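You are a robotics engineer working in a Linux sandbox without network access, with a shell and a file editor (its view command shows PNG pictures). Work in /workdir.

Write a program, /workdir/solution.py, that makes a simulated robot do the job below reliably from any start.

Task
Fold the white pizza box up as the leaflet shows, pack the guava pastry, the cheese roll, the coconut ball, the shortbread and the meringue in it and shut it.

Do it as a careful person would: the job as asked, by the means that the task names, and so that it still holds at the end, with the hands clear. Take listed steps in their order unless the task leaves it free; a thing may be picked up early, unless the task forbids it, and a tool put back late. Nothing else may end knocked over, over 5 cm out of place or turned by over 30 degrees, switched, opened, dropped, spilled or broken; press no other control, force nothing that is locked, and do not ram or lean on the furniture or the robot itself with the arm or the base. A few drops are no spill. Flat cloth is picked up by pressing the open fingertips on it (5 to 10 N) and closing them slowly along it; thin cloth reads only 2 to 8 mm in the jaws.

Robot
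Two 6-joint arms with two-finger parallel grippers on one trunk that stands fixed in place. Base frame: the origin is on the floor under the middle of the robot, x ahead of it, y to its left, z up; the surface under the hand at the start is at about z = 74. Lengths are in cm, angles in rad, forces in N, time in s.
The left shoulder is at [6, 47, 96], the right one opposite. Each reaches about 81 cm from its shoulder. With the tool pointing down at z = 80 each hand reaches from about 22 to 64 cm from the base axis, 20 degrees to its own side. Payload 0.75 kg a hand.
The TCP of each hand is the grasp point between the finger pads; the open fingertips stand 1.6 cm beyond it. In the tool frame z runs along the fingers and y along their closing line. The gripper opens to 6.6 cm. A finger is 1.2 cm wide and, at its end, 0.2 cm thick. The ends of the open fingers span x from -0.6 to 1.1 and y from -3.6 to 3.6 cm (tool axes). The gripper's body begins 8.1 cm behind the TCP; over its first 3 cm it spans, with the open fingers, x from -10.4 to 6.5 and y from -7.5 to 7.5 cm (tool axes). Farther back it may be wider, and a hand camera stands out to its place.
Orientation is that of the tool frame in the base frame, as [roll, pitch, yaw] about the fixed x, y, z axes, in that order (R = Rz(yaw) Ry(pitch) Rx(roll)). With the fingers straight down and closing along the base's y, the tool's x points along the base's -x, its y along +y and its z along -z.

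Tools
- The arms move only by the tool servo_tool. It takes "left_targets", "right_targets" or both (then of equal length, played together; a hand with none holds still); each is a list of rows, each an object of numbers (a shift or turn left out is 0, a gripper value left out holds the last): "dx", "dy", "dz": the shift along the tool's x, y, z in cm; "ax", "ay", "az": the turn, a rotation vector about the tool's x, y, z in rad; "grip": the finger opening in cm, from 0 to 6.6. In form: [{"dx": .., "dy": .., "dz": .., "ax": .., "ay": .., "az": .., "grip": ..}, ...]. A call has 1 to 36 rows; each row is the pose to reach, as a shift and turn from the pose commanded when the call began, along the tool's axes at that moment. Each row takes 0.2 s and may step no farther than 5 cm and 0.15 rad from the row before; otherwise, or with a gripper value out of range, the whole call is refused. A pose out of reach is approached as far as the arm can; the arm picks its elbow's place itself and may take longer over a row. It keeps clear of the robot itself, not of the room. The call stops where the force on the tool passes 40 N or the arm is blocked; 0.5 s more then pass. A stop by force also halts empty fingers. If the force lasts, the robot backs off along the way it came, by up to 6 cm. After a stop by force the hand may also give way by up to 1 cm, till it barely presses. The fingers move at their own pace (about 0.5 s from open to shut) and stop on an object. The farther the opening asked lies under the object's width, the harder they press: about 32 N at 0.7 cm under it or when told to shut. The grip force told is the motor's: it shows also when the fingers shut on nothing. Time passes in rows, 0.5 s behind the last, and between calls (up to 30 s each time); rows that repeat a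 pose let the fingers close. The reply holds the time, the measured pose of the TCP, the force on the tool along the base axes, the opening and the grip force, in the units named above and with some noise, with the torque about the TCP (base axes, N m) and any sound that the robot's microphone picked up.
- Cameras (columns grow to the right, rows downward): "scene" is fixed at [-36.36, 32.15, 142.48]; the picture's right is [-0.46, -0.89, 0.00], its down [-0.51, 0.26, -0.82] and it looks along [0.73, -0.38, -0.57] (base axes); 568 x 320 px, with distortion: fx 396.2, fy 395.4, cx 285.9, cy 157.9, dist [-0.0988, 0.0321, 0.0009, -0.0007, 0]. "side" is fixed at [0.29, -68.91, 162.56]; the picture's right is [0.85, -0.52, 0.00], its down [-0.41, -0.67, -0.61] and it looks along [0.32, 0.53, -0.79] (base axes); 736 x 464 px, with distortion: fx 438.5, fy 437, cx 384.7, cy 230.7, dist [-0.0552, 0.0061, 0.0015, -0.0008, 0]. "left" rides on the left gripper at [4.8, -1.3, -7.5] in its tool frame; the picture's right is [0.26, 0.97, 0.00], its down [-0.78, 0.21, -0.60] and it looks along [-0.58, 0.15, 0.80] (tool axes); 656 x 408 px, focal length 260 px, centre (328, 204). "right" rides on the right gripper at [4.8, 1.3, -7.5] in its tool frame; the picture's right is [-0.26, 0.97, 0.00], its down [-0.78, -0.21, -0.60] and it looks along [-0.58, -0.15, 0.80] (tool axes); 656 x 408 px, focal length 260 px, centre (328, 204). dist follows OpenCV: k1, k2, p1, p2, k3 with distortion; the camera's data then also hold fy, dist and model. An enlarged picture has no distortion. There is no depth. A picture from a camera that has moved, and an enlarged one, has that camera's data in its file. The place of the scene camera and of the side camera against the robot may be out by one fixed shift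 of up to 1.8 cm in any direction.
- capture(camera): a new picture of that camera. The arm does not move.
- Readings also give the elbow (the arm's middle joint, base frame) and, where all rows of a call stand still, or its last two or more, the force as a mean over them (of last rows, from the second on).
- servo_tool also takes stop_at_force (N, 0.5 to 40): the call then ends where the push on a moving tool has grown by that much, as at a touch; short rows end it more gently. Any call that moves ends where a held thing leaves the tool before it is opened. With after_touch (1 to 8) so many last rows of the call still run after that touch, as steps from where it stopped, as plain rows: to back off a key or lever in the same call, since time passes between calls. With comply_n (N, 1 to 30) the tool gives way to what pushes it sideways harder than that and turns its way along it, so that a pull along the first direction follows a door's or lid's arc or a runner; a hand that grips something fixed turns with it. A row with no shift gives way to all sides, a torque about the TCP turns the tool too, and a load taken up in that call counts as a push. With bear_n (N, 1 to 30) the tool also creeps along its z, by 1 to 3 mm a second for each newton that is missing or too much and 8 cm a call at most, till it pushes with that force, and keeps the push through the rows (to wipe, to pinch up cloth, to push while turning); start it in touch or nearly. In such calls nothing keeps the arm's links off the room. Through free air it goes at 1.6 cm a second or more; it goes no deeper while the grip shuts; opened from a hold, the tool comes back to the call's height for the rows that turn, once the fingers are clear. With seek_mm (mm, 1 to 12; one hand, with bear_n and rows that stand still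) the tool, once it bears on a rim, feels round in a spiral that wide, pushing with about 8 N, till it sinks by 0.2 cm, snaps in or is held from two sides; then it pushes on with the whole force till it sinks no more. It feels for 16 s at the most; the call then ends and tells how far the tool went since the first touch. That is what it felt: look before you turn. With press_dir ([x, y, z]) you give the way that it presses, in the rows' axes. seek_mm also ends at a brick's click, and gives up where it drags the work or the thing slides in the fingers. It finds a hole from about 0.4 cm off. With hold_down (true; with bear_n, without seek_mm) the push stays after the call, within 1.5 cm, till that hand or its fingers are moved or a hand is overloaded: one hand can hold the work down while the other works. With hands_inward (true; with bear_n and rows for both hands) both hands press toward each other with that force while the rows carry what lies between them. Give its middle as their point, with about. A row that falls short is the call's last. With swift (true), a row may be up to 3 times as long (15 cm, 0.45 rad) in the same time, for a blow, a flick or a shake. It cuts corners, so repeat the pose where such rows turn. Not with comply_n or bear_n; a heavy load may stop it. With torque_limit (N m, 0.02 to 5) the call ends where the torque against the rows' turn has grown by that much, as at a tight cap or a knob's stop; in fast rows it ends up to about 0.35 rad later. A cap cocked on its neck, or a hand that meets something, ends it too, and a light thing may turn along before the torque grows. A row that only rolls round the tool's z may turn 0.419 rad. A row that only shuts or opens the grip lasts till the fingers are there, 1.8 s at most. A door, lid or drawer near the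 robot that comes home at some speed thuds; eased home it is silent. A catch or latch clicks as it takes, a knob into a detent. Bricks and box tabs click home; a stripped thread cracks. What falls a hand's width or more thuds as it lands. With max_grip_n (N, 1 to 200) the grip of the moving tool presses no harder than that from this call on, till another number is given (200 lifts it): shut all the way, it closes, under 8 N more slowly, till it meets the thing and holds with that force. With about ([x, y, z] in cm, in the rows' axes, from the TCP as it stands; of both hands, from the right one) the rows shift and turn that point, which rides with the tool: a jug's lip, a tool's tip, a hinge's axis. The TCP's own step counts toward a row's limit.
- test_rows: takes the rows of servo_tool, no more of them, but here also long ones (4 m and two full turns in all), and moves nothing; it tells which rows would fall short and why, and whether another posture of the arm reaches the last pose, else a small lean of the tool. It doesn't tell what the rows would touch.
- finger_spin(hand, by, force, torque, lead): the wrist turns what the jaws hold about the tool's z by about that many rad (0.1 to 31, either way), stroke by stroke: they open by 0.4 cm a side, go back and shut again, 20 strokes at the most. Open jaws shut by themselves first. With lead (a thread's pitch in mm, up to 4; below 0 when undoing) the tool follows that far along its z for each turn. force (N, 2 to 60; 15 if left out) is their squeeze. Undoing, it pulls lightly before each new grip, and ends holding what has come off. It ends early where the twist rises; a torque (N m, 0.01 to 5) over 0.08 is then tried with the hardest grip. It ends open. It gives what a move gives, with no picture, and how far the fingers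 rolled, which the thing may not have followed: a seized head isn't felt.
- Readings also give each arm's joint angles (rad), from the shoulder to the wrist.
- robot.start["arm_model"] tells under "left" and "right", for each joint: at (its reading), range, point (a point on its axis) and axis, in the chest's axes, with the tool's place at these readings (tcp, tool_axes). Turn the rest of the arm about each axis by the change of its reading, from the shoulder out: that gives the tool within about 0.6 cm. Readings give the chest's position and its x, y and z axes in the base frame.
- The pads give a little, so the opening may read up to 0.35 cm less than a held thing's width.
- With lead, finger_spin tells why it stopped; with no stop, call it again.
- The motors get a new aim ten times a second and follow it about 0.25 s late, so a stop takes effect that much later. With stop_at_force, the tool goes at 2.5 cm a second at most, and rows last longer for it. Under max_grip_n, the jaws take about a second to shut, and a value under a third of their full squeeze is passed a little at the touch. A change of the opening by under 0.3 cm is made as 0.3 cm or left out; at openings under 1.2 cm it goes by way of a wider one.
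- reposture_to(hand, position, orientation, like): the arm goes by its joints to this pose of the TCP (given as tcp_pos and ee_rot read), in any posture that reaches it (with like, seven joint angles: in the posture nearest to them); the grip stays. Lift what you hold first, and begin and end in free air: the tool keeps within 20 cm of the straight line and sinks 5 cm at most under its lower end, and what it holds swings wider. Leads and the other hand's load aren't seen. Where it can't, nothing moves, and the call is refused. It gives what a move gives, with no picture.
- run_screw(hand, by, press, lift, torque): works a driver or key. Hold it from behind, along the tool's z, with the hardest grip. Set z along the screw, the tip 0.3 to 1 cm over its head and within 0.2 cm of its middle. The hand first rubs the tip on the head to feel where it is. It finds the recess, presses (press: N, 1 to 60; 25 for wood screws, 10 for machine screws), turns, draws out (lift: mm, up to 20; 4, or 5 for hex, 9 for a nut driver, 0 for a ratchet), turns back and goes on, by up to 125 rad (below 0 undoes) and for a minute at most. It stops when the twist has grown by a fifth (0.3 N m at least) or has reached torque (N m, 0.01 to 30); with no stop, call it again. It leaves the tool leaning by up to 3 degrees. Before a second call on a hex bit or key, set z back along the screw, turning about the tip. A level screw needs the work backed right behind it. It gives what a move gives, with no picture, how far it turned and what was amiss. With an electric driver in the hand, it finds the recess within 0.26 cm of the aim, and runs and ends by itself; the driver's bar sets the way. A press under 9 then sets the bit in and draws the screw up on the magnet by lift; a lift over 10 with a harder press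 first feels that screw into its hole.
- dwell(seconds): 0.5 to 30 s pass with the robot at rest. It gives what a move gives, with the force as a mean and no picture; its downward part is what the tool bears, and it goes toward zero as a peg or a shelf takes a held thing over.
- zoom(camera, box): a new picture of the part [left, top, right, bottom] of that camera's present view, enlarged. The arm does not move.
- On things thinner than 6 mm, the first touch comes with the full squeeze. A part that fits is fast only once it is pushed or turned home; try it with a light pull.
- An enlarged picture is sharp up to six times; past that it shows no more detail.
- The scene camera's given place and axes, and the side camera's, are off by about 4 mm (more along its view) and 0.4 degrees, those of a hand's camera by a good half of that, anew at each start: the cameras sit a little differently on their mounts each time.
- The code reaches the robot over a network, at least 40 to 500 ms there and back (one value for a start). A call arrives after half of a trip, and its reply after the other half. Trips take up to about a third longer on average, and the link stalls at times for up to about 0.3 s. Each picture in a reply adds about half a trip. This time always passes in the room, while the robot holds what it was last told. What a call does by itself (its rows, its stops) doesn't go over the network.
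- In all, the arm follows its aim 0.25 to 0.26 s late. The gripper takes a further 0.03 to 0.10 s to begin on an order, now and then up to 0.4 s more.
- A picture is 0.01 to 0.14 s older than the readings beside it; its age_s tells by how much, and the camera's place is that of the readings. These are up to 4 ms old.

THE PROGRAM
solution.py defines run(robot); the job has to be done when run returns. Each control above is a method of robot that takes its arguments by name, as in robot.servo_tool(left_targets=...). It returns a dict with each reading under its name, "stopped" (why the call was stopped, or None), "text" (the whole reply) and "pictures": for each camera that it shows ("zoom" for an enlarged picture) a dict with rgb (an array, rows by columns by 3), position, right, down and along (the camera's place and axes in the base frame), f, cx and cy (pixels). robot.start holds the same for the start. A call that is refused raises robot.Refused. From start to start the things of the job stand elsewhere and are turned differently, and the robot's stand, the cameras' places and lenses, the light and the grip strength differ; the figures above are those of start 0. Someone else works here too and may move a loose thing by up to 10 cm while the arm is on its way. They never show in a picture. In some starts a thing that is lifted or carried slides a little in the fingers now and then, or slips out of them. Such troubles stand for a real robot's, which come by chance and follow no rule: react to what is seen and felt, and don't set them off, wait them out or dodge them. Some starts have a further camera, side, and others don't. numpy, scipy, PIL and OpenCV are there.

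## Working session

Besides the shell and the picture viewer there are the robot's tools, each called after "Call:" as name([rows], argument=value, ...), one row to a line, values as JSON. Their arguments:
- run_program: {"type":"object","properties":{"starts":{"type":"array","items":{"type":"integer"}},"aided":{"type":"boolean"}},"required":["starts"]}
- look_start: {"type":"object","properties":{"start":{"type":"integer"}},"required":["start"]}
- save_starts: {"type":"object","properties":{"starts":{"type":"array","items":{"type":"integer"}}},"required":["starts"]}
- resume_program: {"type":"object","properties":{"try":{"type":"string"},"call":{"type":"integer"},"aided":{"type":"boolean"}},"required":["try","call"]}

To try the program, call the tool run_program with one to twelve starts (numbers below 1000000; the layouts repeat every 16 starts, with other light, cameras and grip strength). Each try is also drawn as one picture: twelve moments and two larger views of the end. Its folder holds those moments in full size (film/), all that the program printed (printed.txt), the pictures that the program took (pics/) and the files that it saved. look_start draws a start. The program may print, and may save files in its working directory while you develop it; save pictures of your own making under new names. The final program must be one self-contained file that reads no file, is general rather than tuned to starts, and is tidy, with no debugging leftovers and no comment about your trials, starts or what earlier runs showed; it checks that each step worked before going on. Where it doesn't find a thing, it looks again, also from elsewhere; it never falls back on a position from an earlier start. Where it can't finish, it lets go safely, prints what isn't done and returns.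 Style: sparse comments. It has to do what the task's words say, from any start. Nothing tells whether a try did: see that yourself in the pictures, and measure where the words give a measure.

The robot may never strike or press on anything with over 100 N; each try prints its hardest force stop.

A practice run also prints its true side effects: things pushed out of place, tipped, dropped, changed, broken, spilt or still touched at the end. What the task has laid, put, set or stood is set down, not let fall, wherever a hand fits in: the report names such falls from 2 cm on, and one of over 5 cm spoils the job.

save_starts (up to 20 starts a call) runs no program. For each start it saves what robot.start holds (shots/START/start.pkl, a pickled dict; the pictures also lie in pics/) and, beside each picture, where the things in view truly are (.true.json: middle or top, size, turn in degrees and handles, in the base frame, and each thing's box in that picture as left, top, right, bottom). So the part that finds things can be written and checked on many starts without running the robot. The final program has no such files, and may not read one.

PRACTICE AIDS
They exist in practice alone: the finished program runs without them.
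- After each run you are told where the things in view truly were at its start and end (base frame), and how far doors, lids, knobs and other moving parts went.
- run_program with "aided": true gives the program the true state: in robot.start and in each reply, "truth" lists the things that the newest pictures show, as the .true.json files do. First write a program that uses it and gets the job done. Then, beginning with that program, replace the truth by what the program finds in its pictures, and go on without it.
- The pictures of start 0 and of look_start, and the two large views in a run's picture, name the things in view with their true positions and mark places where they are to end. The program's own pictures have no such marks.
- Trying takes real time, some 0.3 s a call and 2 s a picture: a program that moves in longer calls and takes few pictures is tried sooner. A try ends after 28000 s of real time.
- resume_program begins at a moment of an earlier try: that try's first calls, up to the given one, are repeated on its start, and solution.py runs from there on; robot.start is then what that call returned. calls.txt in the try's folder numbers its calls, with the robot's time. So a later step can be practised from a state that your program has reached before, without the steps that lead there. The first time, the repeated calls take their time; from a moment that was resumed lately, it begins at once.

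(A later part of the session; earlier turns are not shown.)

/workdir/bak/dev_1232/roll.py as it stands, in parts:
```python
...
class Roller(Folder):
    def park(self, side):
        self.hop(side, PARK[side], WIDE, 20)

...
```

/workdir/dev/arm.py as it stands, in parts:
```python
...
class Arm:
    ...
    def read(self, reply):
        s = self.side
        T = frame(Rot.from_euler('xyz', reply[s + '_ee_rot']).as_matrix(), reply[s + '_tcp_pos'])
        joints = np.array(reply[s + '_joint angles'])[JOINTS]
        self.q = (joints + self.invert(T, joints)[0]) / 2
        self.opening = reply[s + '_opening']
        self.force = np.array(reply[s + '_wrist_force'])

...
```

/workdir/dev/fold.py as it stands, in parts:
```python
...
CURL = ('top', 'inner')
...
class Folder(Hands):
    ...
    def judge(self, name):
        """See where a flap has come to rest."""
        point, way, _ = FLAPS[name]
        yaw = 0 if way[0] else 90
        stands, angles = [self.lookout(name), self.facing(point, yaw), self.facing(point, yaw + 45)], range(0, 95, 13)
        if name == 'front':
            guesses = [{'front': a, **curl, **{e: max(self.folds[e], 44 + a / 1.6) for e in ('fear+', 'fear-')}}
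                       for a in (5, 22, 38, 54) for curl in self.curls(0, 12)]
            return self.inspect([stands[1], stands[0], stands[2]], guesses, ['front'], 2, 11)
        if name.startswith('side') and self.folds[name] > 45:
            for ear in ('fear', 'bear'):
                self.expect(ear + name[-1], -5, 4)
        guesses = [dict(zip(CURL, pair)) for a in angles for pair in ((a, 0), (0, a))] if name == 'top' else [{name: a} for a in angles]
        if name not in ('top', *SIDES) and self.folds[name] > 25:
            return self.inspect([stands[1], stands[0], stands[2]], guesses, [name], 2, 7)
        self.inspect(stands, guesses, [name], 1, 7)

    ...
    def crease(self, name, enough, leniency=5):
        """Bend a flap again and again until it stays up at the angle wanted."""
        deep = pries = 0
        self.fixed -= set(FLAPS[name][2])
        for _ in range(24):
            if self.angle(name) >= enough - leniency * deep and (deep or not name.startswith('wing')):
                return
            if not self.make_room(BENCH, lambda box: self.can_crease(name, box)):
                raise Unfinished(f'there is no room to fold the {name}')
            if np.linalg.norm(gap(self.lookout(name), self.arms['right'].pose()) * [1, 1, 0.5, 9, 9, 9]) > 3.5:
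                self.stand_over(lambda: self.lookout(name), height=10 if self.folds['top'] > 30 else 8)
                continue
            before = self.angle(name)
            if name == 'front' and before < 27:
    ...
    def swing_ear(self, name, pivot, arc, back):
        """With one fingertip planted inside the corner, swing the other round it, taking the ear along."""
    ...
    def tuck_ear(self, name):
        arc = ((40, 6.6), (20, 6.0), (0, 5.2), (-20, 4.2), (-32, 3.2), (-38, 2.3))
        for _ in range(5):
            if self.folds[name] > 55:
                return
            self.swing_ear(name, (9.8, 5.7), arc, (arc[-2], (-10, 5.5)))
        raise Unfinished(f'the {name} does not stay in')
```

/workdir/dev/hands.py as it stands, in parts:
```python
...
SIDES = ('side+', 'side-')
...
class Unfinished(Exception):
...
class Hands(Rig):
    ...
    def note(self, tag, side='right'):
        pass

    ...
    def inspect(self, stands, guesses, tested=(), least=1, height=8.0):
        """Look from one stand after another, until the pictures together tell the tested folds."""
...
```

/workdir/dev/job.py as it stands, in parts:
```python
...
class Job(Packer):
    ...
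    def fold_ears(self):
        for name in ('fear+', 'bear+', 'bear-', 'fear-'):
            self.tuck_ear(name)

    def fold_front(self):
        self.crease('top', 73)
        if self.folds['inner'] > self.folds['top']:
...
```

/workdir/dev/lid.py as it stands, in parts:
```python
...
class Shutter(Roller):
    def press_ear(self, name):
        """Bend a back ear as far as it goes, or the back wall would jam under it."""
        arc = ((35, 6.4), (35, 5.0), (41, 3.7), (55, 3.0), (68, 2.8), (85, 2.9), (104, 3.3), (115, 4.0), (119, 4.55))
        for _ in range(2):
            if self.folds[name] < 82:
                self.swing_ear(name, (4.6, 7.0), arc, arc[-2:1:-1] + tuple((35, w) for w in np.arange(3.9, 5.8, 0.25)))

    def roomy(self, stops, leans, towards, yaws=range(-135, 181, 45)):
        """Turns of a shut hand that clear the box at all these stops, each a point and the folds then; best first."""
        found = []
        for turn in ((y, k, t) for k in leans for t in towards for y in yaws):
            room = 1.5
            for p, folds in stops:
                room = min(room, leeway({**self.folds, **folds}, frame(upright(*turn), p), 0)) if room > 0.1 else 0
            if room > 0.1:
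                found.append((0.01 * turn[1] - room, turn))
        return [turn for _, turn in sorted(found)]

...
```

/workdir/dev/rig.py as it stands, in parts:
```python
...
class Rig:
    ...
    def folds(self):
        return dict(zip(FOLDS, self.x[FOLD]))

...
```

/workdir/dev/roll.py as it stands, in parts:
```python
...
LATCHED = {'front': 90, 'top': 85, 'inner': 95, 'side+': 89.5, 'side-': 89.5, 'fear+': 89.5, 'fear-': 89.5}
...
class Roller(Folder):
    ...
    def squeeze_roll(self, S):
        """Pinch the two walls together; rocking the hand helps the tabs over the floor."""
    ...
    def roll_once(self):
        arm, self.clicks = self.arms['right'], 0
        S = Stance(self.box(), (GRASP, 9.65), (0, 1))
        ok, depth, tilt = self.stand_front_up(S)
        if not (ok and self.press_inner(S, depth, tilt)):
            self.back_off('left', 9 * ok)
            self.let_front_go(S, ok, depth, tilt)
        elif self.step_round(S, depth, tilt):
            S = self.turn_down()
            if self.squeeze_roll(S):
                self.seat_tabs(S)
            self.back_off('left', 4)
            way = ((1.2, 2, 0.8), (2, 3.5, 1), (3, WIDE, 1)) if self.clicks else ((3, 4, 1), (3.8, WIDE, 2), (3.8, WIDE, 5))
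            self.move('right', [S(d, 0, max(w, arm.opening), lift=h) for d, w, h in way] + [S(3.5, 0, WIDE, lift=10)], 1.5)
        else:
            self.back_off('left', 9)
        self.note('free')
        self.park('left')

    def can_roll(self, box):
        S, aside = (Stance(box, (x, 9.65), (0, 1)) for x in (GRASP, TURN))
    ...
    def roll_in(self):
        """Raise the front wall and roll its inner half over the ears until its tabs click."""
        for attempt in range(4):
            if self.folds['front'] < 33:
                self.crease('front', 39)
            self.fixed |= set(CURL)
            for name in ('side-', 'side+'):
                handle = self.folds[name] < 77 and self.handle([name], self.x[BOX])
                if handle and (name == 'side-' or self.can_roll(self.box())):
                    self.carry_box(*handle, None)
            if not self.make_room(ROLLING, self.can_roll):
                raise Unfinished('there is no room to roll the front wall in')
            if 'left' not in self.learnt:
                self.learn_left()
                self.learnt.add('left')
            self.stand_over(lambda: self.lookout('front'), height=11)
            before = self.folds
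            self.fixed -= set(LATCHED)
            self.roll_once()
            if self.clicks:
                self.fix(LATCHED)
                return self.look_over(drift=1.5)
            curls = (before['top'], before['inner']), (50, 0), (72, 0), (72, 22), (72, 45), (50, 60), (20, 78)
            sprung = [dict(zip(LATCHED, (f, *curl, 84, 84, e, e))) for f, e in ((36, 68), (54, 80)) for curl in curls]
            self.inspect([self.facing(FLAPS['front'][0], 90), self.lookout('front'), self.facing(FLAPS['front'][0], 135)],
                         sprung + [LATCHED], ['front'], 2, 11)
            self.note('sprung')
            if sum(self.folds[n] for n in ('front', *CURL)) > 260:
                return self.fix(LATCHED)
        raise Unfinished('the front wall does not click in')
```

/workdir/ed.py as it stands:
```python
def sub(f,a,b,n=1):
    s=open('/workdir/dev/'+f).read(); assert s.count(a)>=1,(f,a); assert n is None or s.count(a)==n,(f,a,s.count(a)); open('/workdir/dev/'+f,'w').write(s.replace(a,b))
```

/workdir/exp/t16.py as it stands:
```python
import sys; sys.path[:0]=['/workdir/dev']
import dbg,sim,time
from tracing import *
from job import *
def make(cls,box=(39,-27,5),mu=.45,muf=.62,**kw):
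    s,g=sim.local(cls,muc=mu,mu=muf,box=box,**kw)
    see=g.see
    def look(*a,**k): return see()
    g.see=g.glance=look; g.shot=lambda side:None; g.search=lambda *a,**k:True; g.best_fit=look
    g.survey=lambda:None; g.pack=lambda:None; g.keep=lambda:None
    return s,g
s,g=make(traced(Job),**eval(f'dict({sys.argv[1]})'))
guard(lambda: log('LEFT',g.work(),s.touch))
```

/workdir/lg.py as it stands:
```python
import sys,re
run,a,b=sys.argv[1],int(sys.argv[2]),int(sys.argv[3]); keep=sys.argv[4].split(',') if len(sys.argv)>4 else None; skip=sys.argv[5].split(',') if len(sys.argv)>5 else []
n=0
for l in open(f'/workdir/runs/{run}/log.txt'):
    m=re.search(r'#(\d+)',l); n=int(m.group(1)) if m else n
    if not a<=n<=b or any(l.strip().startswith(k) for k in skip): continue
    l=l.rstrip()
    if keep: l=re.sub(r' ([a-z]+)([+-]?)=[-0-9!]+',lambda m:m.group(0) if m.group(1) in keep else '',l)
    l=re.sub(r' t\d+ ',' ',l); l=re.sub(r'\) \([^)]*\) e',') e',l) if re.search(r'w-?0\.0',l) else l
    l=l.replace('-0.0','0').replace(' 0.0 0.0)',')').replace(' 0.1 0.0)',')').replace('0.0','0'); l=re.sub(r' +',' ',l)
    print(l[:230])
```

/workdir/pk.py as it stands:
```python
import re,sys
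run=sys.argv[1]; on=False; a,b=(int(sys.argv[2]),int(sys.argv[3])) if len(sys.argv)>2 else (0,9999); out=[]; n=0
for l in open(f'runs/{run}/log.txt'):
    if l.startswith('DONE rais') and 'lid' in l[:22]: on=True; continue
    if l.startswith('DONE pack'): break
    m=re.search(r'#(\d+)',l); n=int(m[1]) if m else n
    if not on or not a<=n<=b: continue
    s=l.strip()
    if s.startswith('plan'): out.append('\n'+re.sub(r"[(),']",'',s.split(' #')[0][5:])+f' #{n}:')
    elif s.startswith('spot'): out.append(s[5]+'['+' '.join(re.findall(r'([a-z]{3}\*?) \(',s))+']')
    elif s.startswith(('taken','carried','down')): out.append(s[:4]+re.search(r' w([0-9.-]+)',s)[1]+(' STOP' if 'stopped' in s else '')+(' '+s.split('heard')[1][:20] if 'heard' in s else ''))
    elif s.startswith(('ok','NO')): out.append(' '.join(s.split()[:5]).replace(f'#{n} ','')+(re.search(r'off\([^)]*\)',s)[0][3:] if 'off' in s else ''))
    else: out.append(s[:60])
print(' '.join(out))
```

```bash
cd /workdir; cat > sd.py <<'EOF'
import sys,re,glob
for run in sys.argv[1:]:
  for d in sorted(glob.glob(f'/workdir/runs/{run}*')):
    out=[];st={};on=False;prev={}
    def S(s): return 's%s/%s e%s/%s f%s/%s/%s'%tuple(s.get(k,'0') for k in('side+','side-','fear+','fear-','front','top','inner'))
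    for l in open(d+'/log.txt'):
        if l.startswith(' '): continue
        prev=dict(st); st.update(re.findall(r' ([a-z]+[+-]?)=(-?\d+)',l))
        if l.startswith('DONE raising the front'): on=True; out.append(S(st))
        if l.startswith('DONE rolling'): on=False
        if not on: continue
        if l.startswith('carried'): out.append('C:'+S(st))
        if l.startswith('raised'): r=S(st); n=0
        if l.startswith('poke 85'): out.append('\n      R:'+r+' p85:'+S(st))
        if l.startswith('poke 120'): n+=1
        if l.startswith('free'): out.append(f'n{n} -> '+S(st))
    print(d[-7:],*out)
EOF
python3 sd.py 058 | cut -c1-200
```

```text
start64 s72/72 e69/69 f43/66/8 C:s72/80 e69/74 f39/66/8 C:s81/80 e73/74 f34/66/8 
      R:s76/74 e105/106 f89/61/8 p85:s84/83 e111/114 f92/73/5 n1 -> s89/89 e90/90 f90/82/98
start65 s73/73 e71/72 f46/63/6 C:s73/80 e71/76 f41/63/6 C:s82/80 e75/76 f37/63/6 
      R:s76/75 e102/103 f87/60/6 p85:s85/84 e108/112 f91/76/4 n1 -> s89/89 e90/90 f89/84/95
start67 s72/72 e64/66 f37/67/9 C:s72/80 e64/72 f34/67/9 C:s82/80 e73/72 f33/67/9 
      R:s75/73 e100/102 f85/62/9 p85:s84/83 e112/117 f92/73/5 n1 -> s89/89 e90/90 f89/82/97
start68 s72/73 e64/68 f36/68/9 C:s72/80 e64/72 f35/68/9 C:s81/80 e68/72 f27/68/9 
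      R:s73/73 e102/102 f84/64/9 p85:s83/82 e114/116 f91/76/2 n1 -> s89/89 e90/90 f89/82/97
start70 s61/71 e62/63 f31/77/8 C:s61/81 e62/70 f31/77/8 C:s69/81 e62/70 f28/76/8 
      R:s69/71 e106/104 f86/61/8 p85:s77/80 e125/120 f95/68/2 n12 -> s69/81 e79/81 f53/71/2 C:s69/81 e79/81 f52/71/2 C:s69/81 e79/81 f51/71/2 
      R:s70/79 e108/100 f89/58/2 p85:s78/83 e123/108 f92/69/6 n12 -> s69/81 e79/79 f48/73/3 C:s69/81 e79/79 f48/73/3 
      R:s70/79 e110/102 f90/58/3 p85:s79/83 e124/111 f93/70/5 n12 -> s89/89 e90/90 f89/83/96
start72 s70/72 e66/67 f41/66/4 C:s70/80 e66/73 f35/66/4 C:s81/80 e70/73 f30/66/4 
      R:s73/73 e99/99 f83/63/4 p85:s82/82 e109/111 f88/76/2 n1 -> s89/89 e90/90 f90/81/98
start73 s72/72 e63/66 f31/77/8 C:s72/80 e63/70 f31/77/8 C:s82/80 e69/70 f27/77/8 
      R:s74/73 e102/66 f84/67/8 p85:s85/84 e113/66 f92/78/8 n1 -> s89/89 e90/66 f90/81/98
start74 s72/72 e64/66 f36/68/9 C:s72/80 e64/71 f33/68/9 C:s80/80 e69/71 f30/68/9 
      R:s73/73 e104/104 f85/63/9 p85:s83/82 e116/117 f92/74/9 n1 -> s90/90 e90/90 f89/93/86
start75 s71/71 e65/66 f40/67/9 C:s71/81 e65/73 f35/67/9 C:s80/81 e71/73 f33/67/9 
      R:s74/73 e103/104 f87/61/9 p85:s82/82 e115/116 f93/71/3 n3 -> s89/89 e90/90 f90/80/99
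start76 s70/71 e62/65 f36/68/9 C:s70/80 e62/70 f33/68/9 C:s79/80 e65/70 f27/68/9 
      R:s70/71 e93/92 f77/64/9 p85:s84/84 e120/119 f92/78/3 n3 -> s90/90 e90/90 f89/93/86
start77 s74/75 e67/68 f37/67/9 C:s74/84 e67/77 f33/67/9 C:s82/84 e70/77 f26/67/9 
      R:s75/75 e98/98 f84/62/9 p85:s87/86 e106/106 f90/82/9 n1 -> s66/72 e60/65 f38/67/3 C:s83/72 e75/65 f32/67/3 
      R:s77/74 e99/102 f85/62/3 p85:s83/81 e104/109 f88/72/5 n1 -> s89/89 e90/90 f89/89/90
start79 s71/68 e67/65 f42/63/9 C:s71/70 e67/65 f35/63/9 C:s82/70 e68/65 f24/63/9 
      R:s76/70 e75/80 f44/98/-3 p85:s76/70 e76/81 f44/99/-4 C:s83/61 e83/79 f56/61/-4 
      R:s82/63 e96/111 f87/61/-4 p85:s85/75 e99/125 f88/75/4 n1 -> s83/69 e83/79 f57/78/3 
      R:s82/70 e93/106 f87/60/3 p85:s86/81 e98/121 f89/77/4 n1 -> s83/70 e83/79 f58/78/6 
      R:s82/72 e99/111 f91/58/6 p85:s86/79 e99/119 f90/73/3 n1 -> s83/70 e83/82 f57/77/9 
      R:s82/72 e100/114 f92/57/7 p85:s83/75 e101/116 f92/59/12 n1 -> s83/69 e80/78 f26/74/7 C:s83/69 e81/79 f34/70/7 
      R:s80/70 e99/113 f88/60/7 p85:s82/74 e100/117 f88/66/10 n1 -> s66/69 e65/79 f41/66/6
```

```bash
cd /workdir; python3 lg.py 058_start70 12 57 side close | cut -c1-170; python3 lg.py 058_start79 30 62 side close | cut -c1-170
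```

```text
 ok r #12 n125 s1.00 u1 at(40 -26.9 2.4) off(0.4 -0.1 0.4)
survey #12 r (-2.0 9.9 9.8) (-2.3 3.3 9.8) e(0 -0.1 -0.2) F(5 6 -2) w6.61/0 box(39.6 -26.8 2.0)
DONE finding the box #12 r (-2.0 9.9 9.8) (-2.3 3.3 9.8) e(0 -0.1 -0.2) F(5 6 -2) w6.61/0 box(39.6 -26.8 2.0)
 ok r #14 n115 s1.00 u0 at(40 -26.9 2.2) off(0.4 -0.1 0.2)
tilt #16 r (9.8 -0.2 0.4) (12.2 -0.2 2.6) e(-0.6 -0.2 -0.8) F(6 0 22) w3.31/0 box(39.6 -26.7 2.0) side+=11
up #17 r (9.6 0.1 6.9) (16.2 0.1 6.8) e(-0.2 0.1 -0.4) F(-1 -0 -5) w6.58/0 box(39.5 -26.8 2.0) side+=11
 ok r #19 n112 s1.00 u0 at(39.9 -26.9 2.0) off(0.4 -0.1 0) side+=11
tilt #21 r (9.6 -1.6 0.4) (13.2 -1.7 3.8) e(0 -0.2 0) F(8 0 22) w4.99/7 box(39.0 -26.7 1.0) side+=66
up #22 r (9.6 -1.5 7.1) (16.3 -1.5 7.0) e(0 0 -0.2) F(-0 -1 -3) w6.61/0 box(38.3 -26.8 2.0) side+=32
 ok r #24 n81 s0.95 u2 at(38.7 -26.8 1.7) off(0.4 0 -0.3) side+=33
sweep 2.2 133 #26 r (8.8 -0.3 0.4) (9.8 -0.3 1.5) e(-0.2 -0.3 -0.1) F(2 0 23) w1.48/0 box(37.6 -26.8 1.0) side+=129
up #27 r (8.9 -0.1 7.2) (15.5 -0.1 7.2) e(-0.1 -0.1 -0.1) F(-0 1 -4) w6.55/0 box(37.3 -26.9 2.0) side+=69
 ok r #29 n97 s0.78 u1 at(39.7 -26.9 1.6) off(2.4 0 -0.4) side+=94!69
 ok r #31 n34 s0.78 u0 at(39.7 -26.9 1.4) off(2.4 0 -0.6) side+=94!69
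carried box #34 r (7.8 -2.8 7.6) (14.5 -2.8 7.6) e(0 0.2 -0.2) F(-1 1 -4) w6.61/0 box(40.2 -28.5 0) side+=69
 ok r #35 n154 s0.82 u0 at(40.6 -28.5 0.1) off(0.4 0 0.1) side+=69
 ok r #37 n157 s0.99 u0 at(40.6 -28.7 0.1) off(0.4 -0.2 0.1)
tilt #39 r (-12.4 -0.5 2.4) (-10.3 -0.5 0.4) e(0.5 -0.5 -0.8) F(-6 -0 7) w2.93/0 box(40.1 -28.7 0) side-=5 side+=69
up #40 r (-17.0 -0.2 7.2) (-10.4 -0.2 7.3) e(-0.1 -0.2 0) F(-0 -2 -5) w6.58/0 box(40.3 -28.4 0) side-=5 side+=69
 ok r #42 n147 s0.98 u1 at(40.6 -28.6 0.5) off(0.3 -0.2 0.5) side-=4
tilt #44 r (-13.5 1.4 4.0) (-9.8 1.4 0.4) e(0 -0.1 0) F(-12 -2 24) w5.19/8 box(40.3 -28.4 1.0) side-=64 side+=69
up #45 r (-16.5 1.4 7.3) (-9.9 1.4 7.3) e(-0.1 -0.1 0) F(-1 -1 -4) w6.55/0 box(40.9 -28.4 0) side-=30 side+=69
 ok r #47 n126 s0.99 u2 at(41.1 -28.5 0.4) off(0.2 -0.1 0.4) side-=31
sweep 2.1 133 #48 r (-9.8 0.1 1.5) (-8.8 0.1 0.4) e(0.2 0.1 -0.1) F(-7 -1 22) w1.45/0 box(41.0 -28.4 0) side-=135 side+=69
up #49 r (-15.7 -0.1 7.3) (-9.1 -0.1 7.3) e(-0.1 -0.1 0) F(-1 -1 -5) w6.61/0 box(41.2 -28.4 1.0) side-=70 side+=69
 ok r #51 n161 s0.82 u3 at(41.5 -28.5 1.0) off(0.3 -0.1 0) side-=69
sweep 4.2 147 #53 r (-8.7 0 2.1) (-7.3 0 0.4) e(-0.3 0 -0.1) F(2 3 24) w2.26/2 box(41.1 -28.4 1.0) side-=143 side+=69
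up #54 r (-14.3 0 7.3) (-7.7 0 7.4) e(0 0 0.1) F(1 -1 -4) w6.58/0 box(41.6 -28.3 1.0) side-=81 side+=69
 ok r #56 n86 s0.83 u1 at(41.9 -28.5 0.5) off(0.3 -0.2 -0.5) side-=82
DONE folding the sides up #56 r (-15.7 -0.2 8.2) (-9.1 -0.1 8.2) e(0 -0.1 -0.1) F(5 2 -2) w6.58/0 box(41.6 -28.3 1.0) side-=81 side+=69
sweep 2.7 133 #31 r (8.1 -0.2 0.3) (9.4 -0.2 1.7) e(-0.3 -0.2 -0.2) F(1 -0 25) w1.94/0 box(39.4 -22.3 -6.0) side+=131
up #32 r (8.6 0.1 7.5) (15.2 0.1 7.5) e(0.1 0.1 0.2) F(2 2 -3) w6.60/0 box(39.1 -22.3 -6.0) side+=71
 ok r #34 n112 s0.87 u2 at(39.0 -20.8 -3.8) off(-0.1 1.5 2.2) side+=72
sweep 4.2 147 #36 r (6.6 -0.2 0.3) (8.1 -0.2 2.0) e(-0.3 -0.2 -0.2) F(5 1 24) w2.21/1 box(38.8 -22.3 -6.0) side+=147
up #37 r (7.4 -0.4 6.9) (14.0 -0.4 6.9) e(-0.3 -0.4 -0.4) F(0 0 -4) w6.56/0 box(38.5 -22.4 -5.0) side+=83
 ok r #39 n64 s0.68 u1 at(38.7 -21.0 -3.3) off(0.2 1.4 1.7) side+=86!83
 ok r #41 n142 s0.84 u4 at(38.4 -21.0 -3.1) off(-0.1 1.4 1.9) side+=84
carried box #44 r (7.9 -2.7 7.8) (14.5 -2.7 7.8) e(0 0.3 0) F(-1 1 -4) w6.60/0 box(40.8 -30.1 -2.0) side+=83
 ok r #45 n138 s0.84 u0 at(41.0 -28.5 -0.3) off(0.2 1.6 1.7) side+=83
 ok r #47 n146 s1.00 u1 at(40.9 -28.8 -0.4) off(0.1 1.3 1.6)
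tilt #49 r (-13.6 0.2 4.1) (-9.9 0.3 0.4) e(-0.2 0.2 0) F(-11 1 27) w5.20/8 box(40.9 -30.1 -2.0) side-=58 side+=82
up #50 r (-16.4 0 7.5) (-9.9 0.1 7.6) e(0.1 0 0.3) F(1 -1 -4) w6.53/0 box(41.6 -30.2 -2.0) side-=27
 ok r #52 n126 s1.00 u1 at(41.6 -28.8 0) off(0 1.4 2.0) side-=28
tilt #54 r (-11.2 1.7 2.2) (-9.2 1.7 0.4) e(0.3 0.2 -0.4) F(-3 1 21) w2.65/0 box(41.6 -30.2 -2.0) side-=114 side+=82
up #55 r (-16.1 1.6 7.1) (-9.5 1.6 7.1) e(-0.2 0.1 -0.2) F(1 -1 -4) w6.60/0 box(41.8 -30.2 -2.0) side-=57 side+=82
 ok r #57 n186 s0.93 u1 at(41.9 -28.8 -0.1) off(0.1 1.4 1.9) side-=57
sweep 3.6 133 #58 r (-9.4 0 2.2) (-7.8 0 0.4) e(-0.2 0 -0.1) F(-9 -0 28) w2.45/0 box(41.9 -30.2 -2.0) side-=133 side+=82
up #59 r (-14.2 0 7.4) (-7.6 0 7.3) e(0 0 0.1) F(0 0 -5) w6.60/0 box(42.6 -30 -2.0) side-=69 side+=82
 ok r #61 n119 s0.70 u0 at(41.6 -28.6 0.1) off(-1.0 1.4 2.1) side+=60!82 side-=96!69
DONE folding the sides up #61 r (-14.9 -0.1 8.3) (-8.3 -0.1 8.4) e(0.1 0.1 0.1) F(4 3 -2) w6.60/0 box(42.6 -30 -2.0) side-=69 side+=82
```

```bash
cd /workdir; python3 - <<'EOF'
from ed import sub
sub('fold.py',"if name not in ('top', *SIDES) and self.folds[name] > 25:\n            return self.inspect([stands[1], stands[0], stands[2]], guesses, [name], 2, 7)",
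 "if name != 'top' and self.folds[name] > 25:\n            return self.inspect([stands[1], stands[0], stands[2]], guesses, [name], 2, 8)")
sub('fold.py',"(deep or not name.startswith('wing'))","(deep or not name.startswith(('wing', 'side')))")
sub('fold.py',"""        raise Unfinished(f'the {name} does not stay in')
""",'''        raise Unfinished(f'the {name} does not stay in')

    def press_ear(self, name):
        """Bend an ear farther, so that it doesn't lean on the wall that rises against it."""
        arc = ((35, 6.4), (35, 5.0), (41, 3.7), (55, 3.0), (68, 2.8), (85, 2.9), (104, 3.3))
        arc += ((110, 3.6),) if name[0] == 'f' else ((115, 4.0), (119, 4.55))
        for _ in range(2):
            if self.folds[name] < (73 if name[0] == 'f' else 82):
                self.swing_ear(name, (4.6, 7.0), arc, arc[-2:1:-1] + tuple((35, w) for w in np.arange(3.9, 5.8, 0.25)))
''')
s=open('/workdir/dev/lid.py').read(); a=s.index("    def press_ear"); b=s.index("    def roomy"); open('/workdir/dev/lid.py','w').write(s[:a]+s[b:])
sub('job.py',"""            self.tuck_ear(name)
""","""            self.tuck_ear(name)
            if name[0] == 'f':
                self.press_ear(name)
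""")
sub('roll.py',"""        arm, self.clicks = self.arms['right'], 0
""","""        \"\"\"One go at the roll; tells whether the two walls came together.\"\"\"
        arm, self.clicks, together = self.arms['right'], 0, False
""")
sub('roll.py',"""            if self.squeeze_roll(S):
""","""            together = self.squeeze_roll(S)
            if together:
""")
sub('roll.py',"""        self.note('free')
        self.park('left')
""","""        self.note('free')
        self.park('left')
        return together
""")
sub('roll.py',"            self.roll_once()\n","            together = self.roll_once()\n")
sub('roll.py',"sprung + [LATCHED], ['front']","sprung + [LATCHED] * together, ['front']")
sub('roll.py',"if sum(self.folds[n] for n in ('front', *CURL)) > 260:","if together and sum(self.folds[n] for n in ('front', *CURL)) > 260:")
sub('roll.py',"""            if 'left' not in self.learnt:
""","""            self.judge('front')
            if self.folds['front'] < 25:
                continue
            if 'left' not in self.learnt:
""")
sub('roll.py',"for attempt in range(4):\n            if self.folds['front'] < 33","for _ in range(6):\n            if self.folds['front'] < 33")
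EOF
cd /tmp; export OMP_NUM_THREADS=1; mkdir -p a b; (cd a; python3 /workdir/exp/t16.py "box=(35,-22,-11)" > o.txt 2>&1) & (cd b; python3 /workdir/exp/t16.py "box=(41,-27,3),mu=.7" > o.txt 2>&1); wait; for d in a b; do grep -E "^(ear|carried|raised|poke|free|DONE|TROUBLE|LEFT)" $d/o.txt | sed -E 's/ r \(.*w[0-9.]+\/[0-9]+//; s/ l \(.*w[0-9.]+\/[0-9]+//' | cut -c1-170 | head -32; done
```

```text
mkdir: cannot create directory ‘a’: File exists
mkdir: cannot create directory ‘b’: File exists
bash: cd: a: Not a directory
bash: cd: b: Not a directory
grep: a/o.txt: Not a directory
grep: b/o.txt: Not a directory
```

```bash
cd /tmp; export OMP_NUM_THREADS=1; mkdir -p da db; (cd da; python3 /workdir/exp/t16.py "box=(35,-22,-11)" > o.txt 2>&1) & (cd db; python3 /workdir/exp/t16.py "box=(41,-27,3),mu=.7" > o.txt 2>&1); wait; for d in da db; do grep -E "^(ear|carried|raised|poke|free|DONE|TROUBLE|LEFT)" $d/o.txt | sed -E 's/ r \(.*w[-0-9.]+\/[0-9]+//; s/ l \(.*w[-0-9.]+\/[0-9]+//; s/ bear[+-]=[0-9]+//g' | cut -c1-150 | head -21;  grep -E "^(TROUBLE|LEFT)" $d/o.txt | cut -c1-200; done
```

```text
DONE finding the box #0 t0 box(35.0 -22.0 -11.0 0.0 0.0) 
carried box #36 t134 box(40.5 -28.8 -0.2 0.0 0.0) side+=68
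DONE folding the sides up #68 t250 box(42.5 -29.0 -0.5 0.0 0.0) side+=67 side-=68
ear       #70 t260 box(42.6 -29.0 -0.4 0.0 0.0) side+=68 side-=68 fear+=128
ear       #74 t271 box(42.8 -28.8 -0.6 0.0 0.0) side+=64 side-=68 fear+=145
ear       #78 t284 box(42.8 -28.8 -0.6 0.0 0.0) side+=63 side-=68 fear+=145
ear       #82 t298 box(42.6 -28.9 -0.7 0.0 0.0) side+=68 side-=67 fear+=72
ear       #86 t309 box(43.1 -28.8 -0.6 0.0 0.0) side+=67 side-=72 fear+=72
ear       #90 t319 box(43.1 -28.6 -0.9 0.0 0.0) side+=67 side-=70 fear+=72 fear-=123
ear       #94 t331 box(42.9 -28.9 -0.5 0.0 0.0) side+=67 side-=65 fear+=72 fear-=144
DONE folding the ears in #96 t337 box(42.7 -28.9 -0.3 0.0 0.0) side+=67 side-=62 fear+=72 fear-=74
raised    #138 t479 box(42.4 -32.3 1.4 0.0 0.0) front=88 top=63 side+=68 side-=65 fear+=111 fear-=113
DONE raising the front wall #141 t490 box(42.2 -33.1 1.8 0.0 0.0) front=37 top=64 side+=68 side-=65 fear+=74 fear-=73
carried box #145 t499 box(42.8 -33.1 1.6 0.0 0.0) front=33 top=64 side+=68 side-=69 fear+=74 fear-=73
carried box #149 t507 box(35.2 -21.1 -3.5 0.0 0.0) front=34 top=65 side+=70 side-=69 fear+=73 fear-=73
raised    #166 t564 box(35.2 -21.1 -3.5 0.0 0.0) front=87 top=63 side+=69 side-=69 fear+=108 fear-=109
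poke 85   #168 t570 box(35.2 -21.1 -3.5 0.0 0.0) front=93 top=73 inner=2 side+=77 side-=77 fear+=127 fear-=127
poke 120  #175 t580 box(35.2 -21.1 -3.5 0.0 0.0) front=92 top=83 inner=5 side+=86 side-=86 fear+=136 fear-=136
poke 120  #176 t581 box(35.2 -21.1 -3.5 0.0 0.0) front=92 top=83 inner=5 side+=86 side-=86 fear+=136 fear-=136
poke 120  #182 t590 box(35.2 -21.1 -3.5 0.0 0.0) front=93 top=79 inner=5 side+=84 side-=84 fear+=131 fear-=131
poke 120  #183 t591 box(35.2 -21.1 -3.5 0.0 0.0) front=93 top=79 inner=6 side+=85 side-=85 fear+=131 fear-=131
LEFT [] {}
DONE finding the box #0 t0 box(41.0 -27.0 3.0 0.0 0.0) 
carried box #33 t133 box(40.5 -28.9 -0.2 0.0 0.0) side+=69
DONE folding the sides up #65 t249 box(42.6 -29.1 -0.6 0.0 0.0) side+=67 side-=68
ear       #67 t259 box(42.6 -29.0 -0.5 0.0 0.0) side+=68 side-=68 fear+=128
ear       #71 t270 box(42.9 -28.9 -0.7 0.0 0.0) side+=64 side-=68 fear+=145
ear       #75 t282 box(42.9 -28.8 -0.7 0.0 0.0) side+=63 side-=68 fear+=145
ear       #79 t297 box(42.7 -29.0 -0.8 0.0 0.0) side+=68 side-=67 fear+=74
ear       #83 t307 box(43.1 -28.8 -0.7 0.0 0.0) side+=67 side-=72 fear+=74
ear       #87 t318 box(43.1 -28.7 -0.9 0.0 0.0) side+=67 side-=71 fear+=74 fear-=123
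ear       #91 t329 box(42.9 -28.9 -0.6 0.0 0.0) side+=67 side-=65 fear+=74 fear-=144
DONE folding the ears in #93 t335 box(42.8 -28.9 -0.4 0.0 0.0) side+=67 side-=62 fear+=74 fear-=74
raised    #135 t477 box(42.4 -32.8 1.4 0.0 0.0) front=88 top=64 side+=68 side-=66 fear+=112 fear-=113
DONE raising the front wall #138 t489 box(42.2 -33.6 1.9 0.0 0.0) front=37 top=64 side+=68 side-=66 fear+=74 fear-=74
carried box #142 t497 box(42.9 -33.5 1.6 0.0 0.0) front=34 top=65 side+=68 side-=69 fear+=74 fear-=74
carried box #146 t506 box(35.2 -21.1 -3.2 0.0 0.0) front=36 top=65 side+=69 side-=69 fear+=73 fear-=74
raised    #163 t562 box(35.2 -21.1 -3.2 0.0 0.0) front=87 top=63 side+=69 side-=69 fear+=109 fear-=109
poke 85   #165 t568 box(35.2 -21.1 -3.2 0.0 0.0) front=97 top=63 side+=74 side-=74 fear+=126 fear-=126
poke 120  #172 t579 box(35.2 -21.2 -3.2 0.0 0.0) front=96 top=71 inner=6 side+=80 side-=80 fear+=133 fear-=132
poke 120  #173 t580 box(35.2 -21.2 -3.2 0.0 0.0) front=95 top=72 inner=6 side+=80 side-=80 fear+=133 fear-=133
poke 120  #179 t588 box(35.2 -21.2 -3.1 0.0 0.0) front=94 top=76 inner=5 side+=82 side-=82 fear+=134 fear-=134
poke 120  #180 t589 box(35.2 -21.2 -3.1 0.0 0.0) front=94 top=76 inner=6 side+=82 side-=82 fear+=135 fear-=135
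TROUBLE rolling the front wall in: Unfinished('the front wall does not click in') #516 t1187 r (0.1 10.1 10.3) (0.1 3.5 10.3) e(0.0 0.0 -0.0) F(-7 -10 2) w6.60/0 box(35.0 -21.3 -3.6 0.0 0.0) front=47 
TROUBLE rolling the front wall in: Unfinished('the front wall does not click in') #889 t1855 r (0.1 10.1 10.3) (0.1 3.5 10.3) e(0.0 0.0 -0.0) F(-7 -10 2) w6.60/0 box(34.9 -21.2 -3.1 0.0 0.0) front=47 
TROUBLE rolling the front wall in: Unfinished('the front wall does not click in') #1258 t2517 r (0.1 10.1 10.3) (0.1 3.5 10.3) e(0.0 0.0 -0.0) F(-7 -10 2) w6.60/0 box(34.9 -21.1 -3.4 0.0 0.0) front=47
LEFT ['rolling the front wall in', 'creasing the wings and the flap', 'raising the lid', 'packing the pastries', 'shutting the lid'] {}
```

```bash
cd /workdir; python3 pk.py 058_start65 | cut -c1-420; for r in 65 67 73 74 75 76; do grep -n -i "stop" runs/058_start$r/log.txt | cut -c1-150 | sed "s/^/$r /"; done; grep -c "^   NO" runs/058_start*/log.txt | tr '\n' ' '; head -3 runs/058_start75/calls.txt | cut -c1-200
```

```text
ok l n390 s0.92(-0.1 -0.1 0.1) l[gua che coc mer] l[sho coc mer] 
guava pastry left 31 345 270 [ 32.1 -13.8] #333: l[che gua] l[gua] take4.22 carr4.22 ok l n210 s0.87(-0.1 0.1 0.1) down4.22 ok l n291 s0.82(-0.1 0.0 0.1) l[] 
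cheese roll left 25 345 270 [32.1 -6. ] #348: l[che] l[che] take2.40 carr2.40 ok l n193 s0.80(-0.0 -0.1 0.1) down2.40 ok l n323 s0.85(-0.1 -0.0 0.0) l[gua*] 
shortbread left 0 360 0 [25.8 -7.4] #363: l[sho coc] l[sho coc] take5.09 carr5.09 ok l n188 s0.74(-0.1 -0.1 0.2) down5.09 ok l n224 s0.77(-0.1 -0.1 0.1) l[sho* che*] 
meringue left 10 290 285 [37.7 -5.4] #378: l[mer] l[mer] take4.08 carr4.08 ok l n109 s0.63(0.0 -0.0 -0.1) down4.08 ok l n213 s0.78(0.0 -0.0 -0.1) l[mer*] 
coconut ball left 25 250 255 [ 25.9 -13.7] #393: l[coc] l[coc] take3.74 carr3.74 ok l n153 s0.73(-0.2 0.1 0.1) carr3.74 ok l n107 s0.67(-0.1 0.1 0.0) down3.74 ok l n203 s0.74(-0.2 0.0 0.1) l[] ok r n298 s0.86(-0.2 -0.1 0.5) r[che* gua* mer*] ok r n240 s0.90(-0.1 -0.1 0.2) r[gua* che* mer*] ok r n242 s0.93(-0.2 -0.0 0.2) r[gua* che* coc*] l[gua* che* coc*] l[] l[che*] l[] l[] l[che* mer*] r[che* gua* coc* mer*] r[che*
65 26:sweep 4.2 147 #30 t77 r (7.0 0.0 0.5) (8.6 0.0 2.2) e(0.0 0.0 0.0) F(2 1 3) w2.30/2 box(33.9 -13.4 -12.0 0.0 0.0) side+=143 fear+=-20 bear+=-20 sto
65 44:sweep 4.2 147 #56 t139 r (-13.3 0.2 0.4) (-7.0 0.2 0.3) e(0.0 0.0 0.0) F(1 1 2) w6.31/0 box(42.4 -28.8 -1.0 0.0 0.0) side-=70 side+=82 stopped in r
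65 154:tilt      #227 t548 r (-11.0 -23.4 2.7) (-8.6 -23.3 0.5) e(0.0 0.0 0.0) F(2 0 0) w3.29/0 box(41.8 -28.6 0.0 0.1 0.0) wing-=27 bear-=63 bear+=65 si
67 150:sweep 2.7 133 #224 t538 r (-14.0 -24.8 0.3) (-7.7 -24.8 0.2) e(0.0 0.0 0.0) F(0 0 3) w6.27/2 box(41.4 -27.9 -2.0 0.1 0.0) wing-=28 bear-=62 bear+=
73 50:tilt      #66 t192 r (-12.5 1.2 2.6) (-10.1 1.2 0.3) e(0.0 0.0 0.0) F(1 -0 3) w3.29/0 box(40.9 -28.8 1.0 0.0 0.0) side-=20 side+=84 fear+=-11 stopp
74 155:tilt      #232 t563 r (-10.9 -24.7 2.6) (-8.5 -24.7 0.4) e(0.0 0.0 0.0) F(3 -1 0) w3.26/0 box(40.9 -28.2 0.0 0.1 0.0) wing-=32 bear-=63 bear+=63 s
74 158:sweep 2.7 133 #236 t573 r (-13.2 -25.0 0.7) (-7.6 -25.0 0.2) e(0.0 0.0 0.0) F(1 -1 6) w5.60/6 box(41.5 -28.3 0.0 0.1 0.0) wing-=39 bear-=63 bear+=
75 16:tilt      #16 t38 r (9.5 -0.2 0.4) (12.7 -0.2 3.1) e(0.0 0.0 0.0) F(-1 1 -1) w4.19/0 box(40.8 -26.3 -12.0 0.0 0.0) side+=20 stopped in row 26 (righ
75 35:tilt      #44 t116 r (-12.3 -0.4 2.4) (-10.1 -0.4 0.4) e(0.0 0.0 0.0) F(2 1 2) w3.04/0 box(42.2 -29.1 0.0 0.0 0.0) side-=23 side+=81 stopped in row
75 153:sweep 2.8 133 #229 t569 r (-13.9 -25.0 0.5) (-7.6 -24.9 0.4) e(0.0 0.0 0.0) F(3 1 2) w6.34/0 box(42.6 -28.4 2.0 0.1 0.0) wing-=33 bear-=60 bear+=6
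76 57:sweep 4.2 147 #71 t184 r (-9.7 0.1 2.2) (-7.6 0.1 0.4) e(0.0 0.0 0.0) F(5 2 3) w2.73/2 box(41.8 -28.5 1.0 0.0 0.0) side-=127 side+=79 fear+=-5 stop
runs/058_start64/log.txt:4 runs/058_start65/log.txt:5 runs/058_start67/log.txt:11 runs/058_start68/log.txt:1 runs/058_start70/log.txt:1 runs/058_start72/log.txt:1 runs/058_start73/log.txt:3 runs/058_start74/log.txt:1 runs/058_start75/log.txt:2 runs/058_start76/log.txt:13 runs/058_start77/log.txt:6 runs/058_start79/log.txt:66 1 1.6 s servo_tool
2 1.8 s capture
3 5.0 s servo_tool
```

```bash
cd /workdir; ls; wc -l dev/*.py; cat solution.py
```

```text
all_scene.png
bak
dev
ed.py
exp
fl.py
lay.png
ld.py
lg.py
lg.sh
mont.py
pics
pk.py
pr.py
pr2.py
rl.py
runs
sd.py
shots
solution.py
start0
v.png
    20 dev/an1.py
    38 dev/an2.py
    19 dev/an3.py
     9 dev/an4.py
   124 dev/arm.py
    29 dev/base0.py
   130 dev/dbg.py
    42 dev/fingerfit.py
    37 dev/fit0.py
   282 dev/fold.py
   352 dev/hands.py
    66 dev/job.py
    20 dev/lay.py
   197 dev/lid.py
   195 dev/model.py
   311 dev/pack.py
   137 dev/paint.py
    69 dev/pastry.py
   322 dev/rig.py
   201 dev/roll.py
    46 dev/scene.py
    16 dev/sheet.py
   145 dev/sim.py
    26 dev/tracing.py
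    29 dev/util.py
  2862 total
import sys; sys.path[:0]=['/workdir/dev','/workdir/exp']
from tracing import *
from job import *
def run(robot):
    g=traced(Job)(Counted(robot))
    guard(lambda: log('LEFT',g.work()))
```

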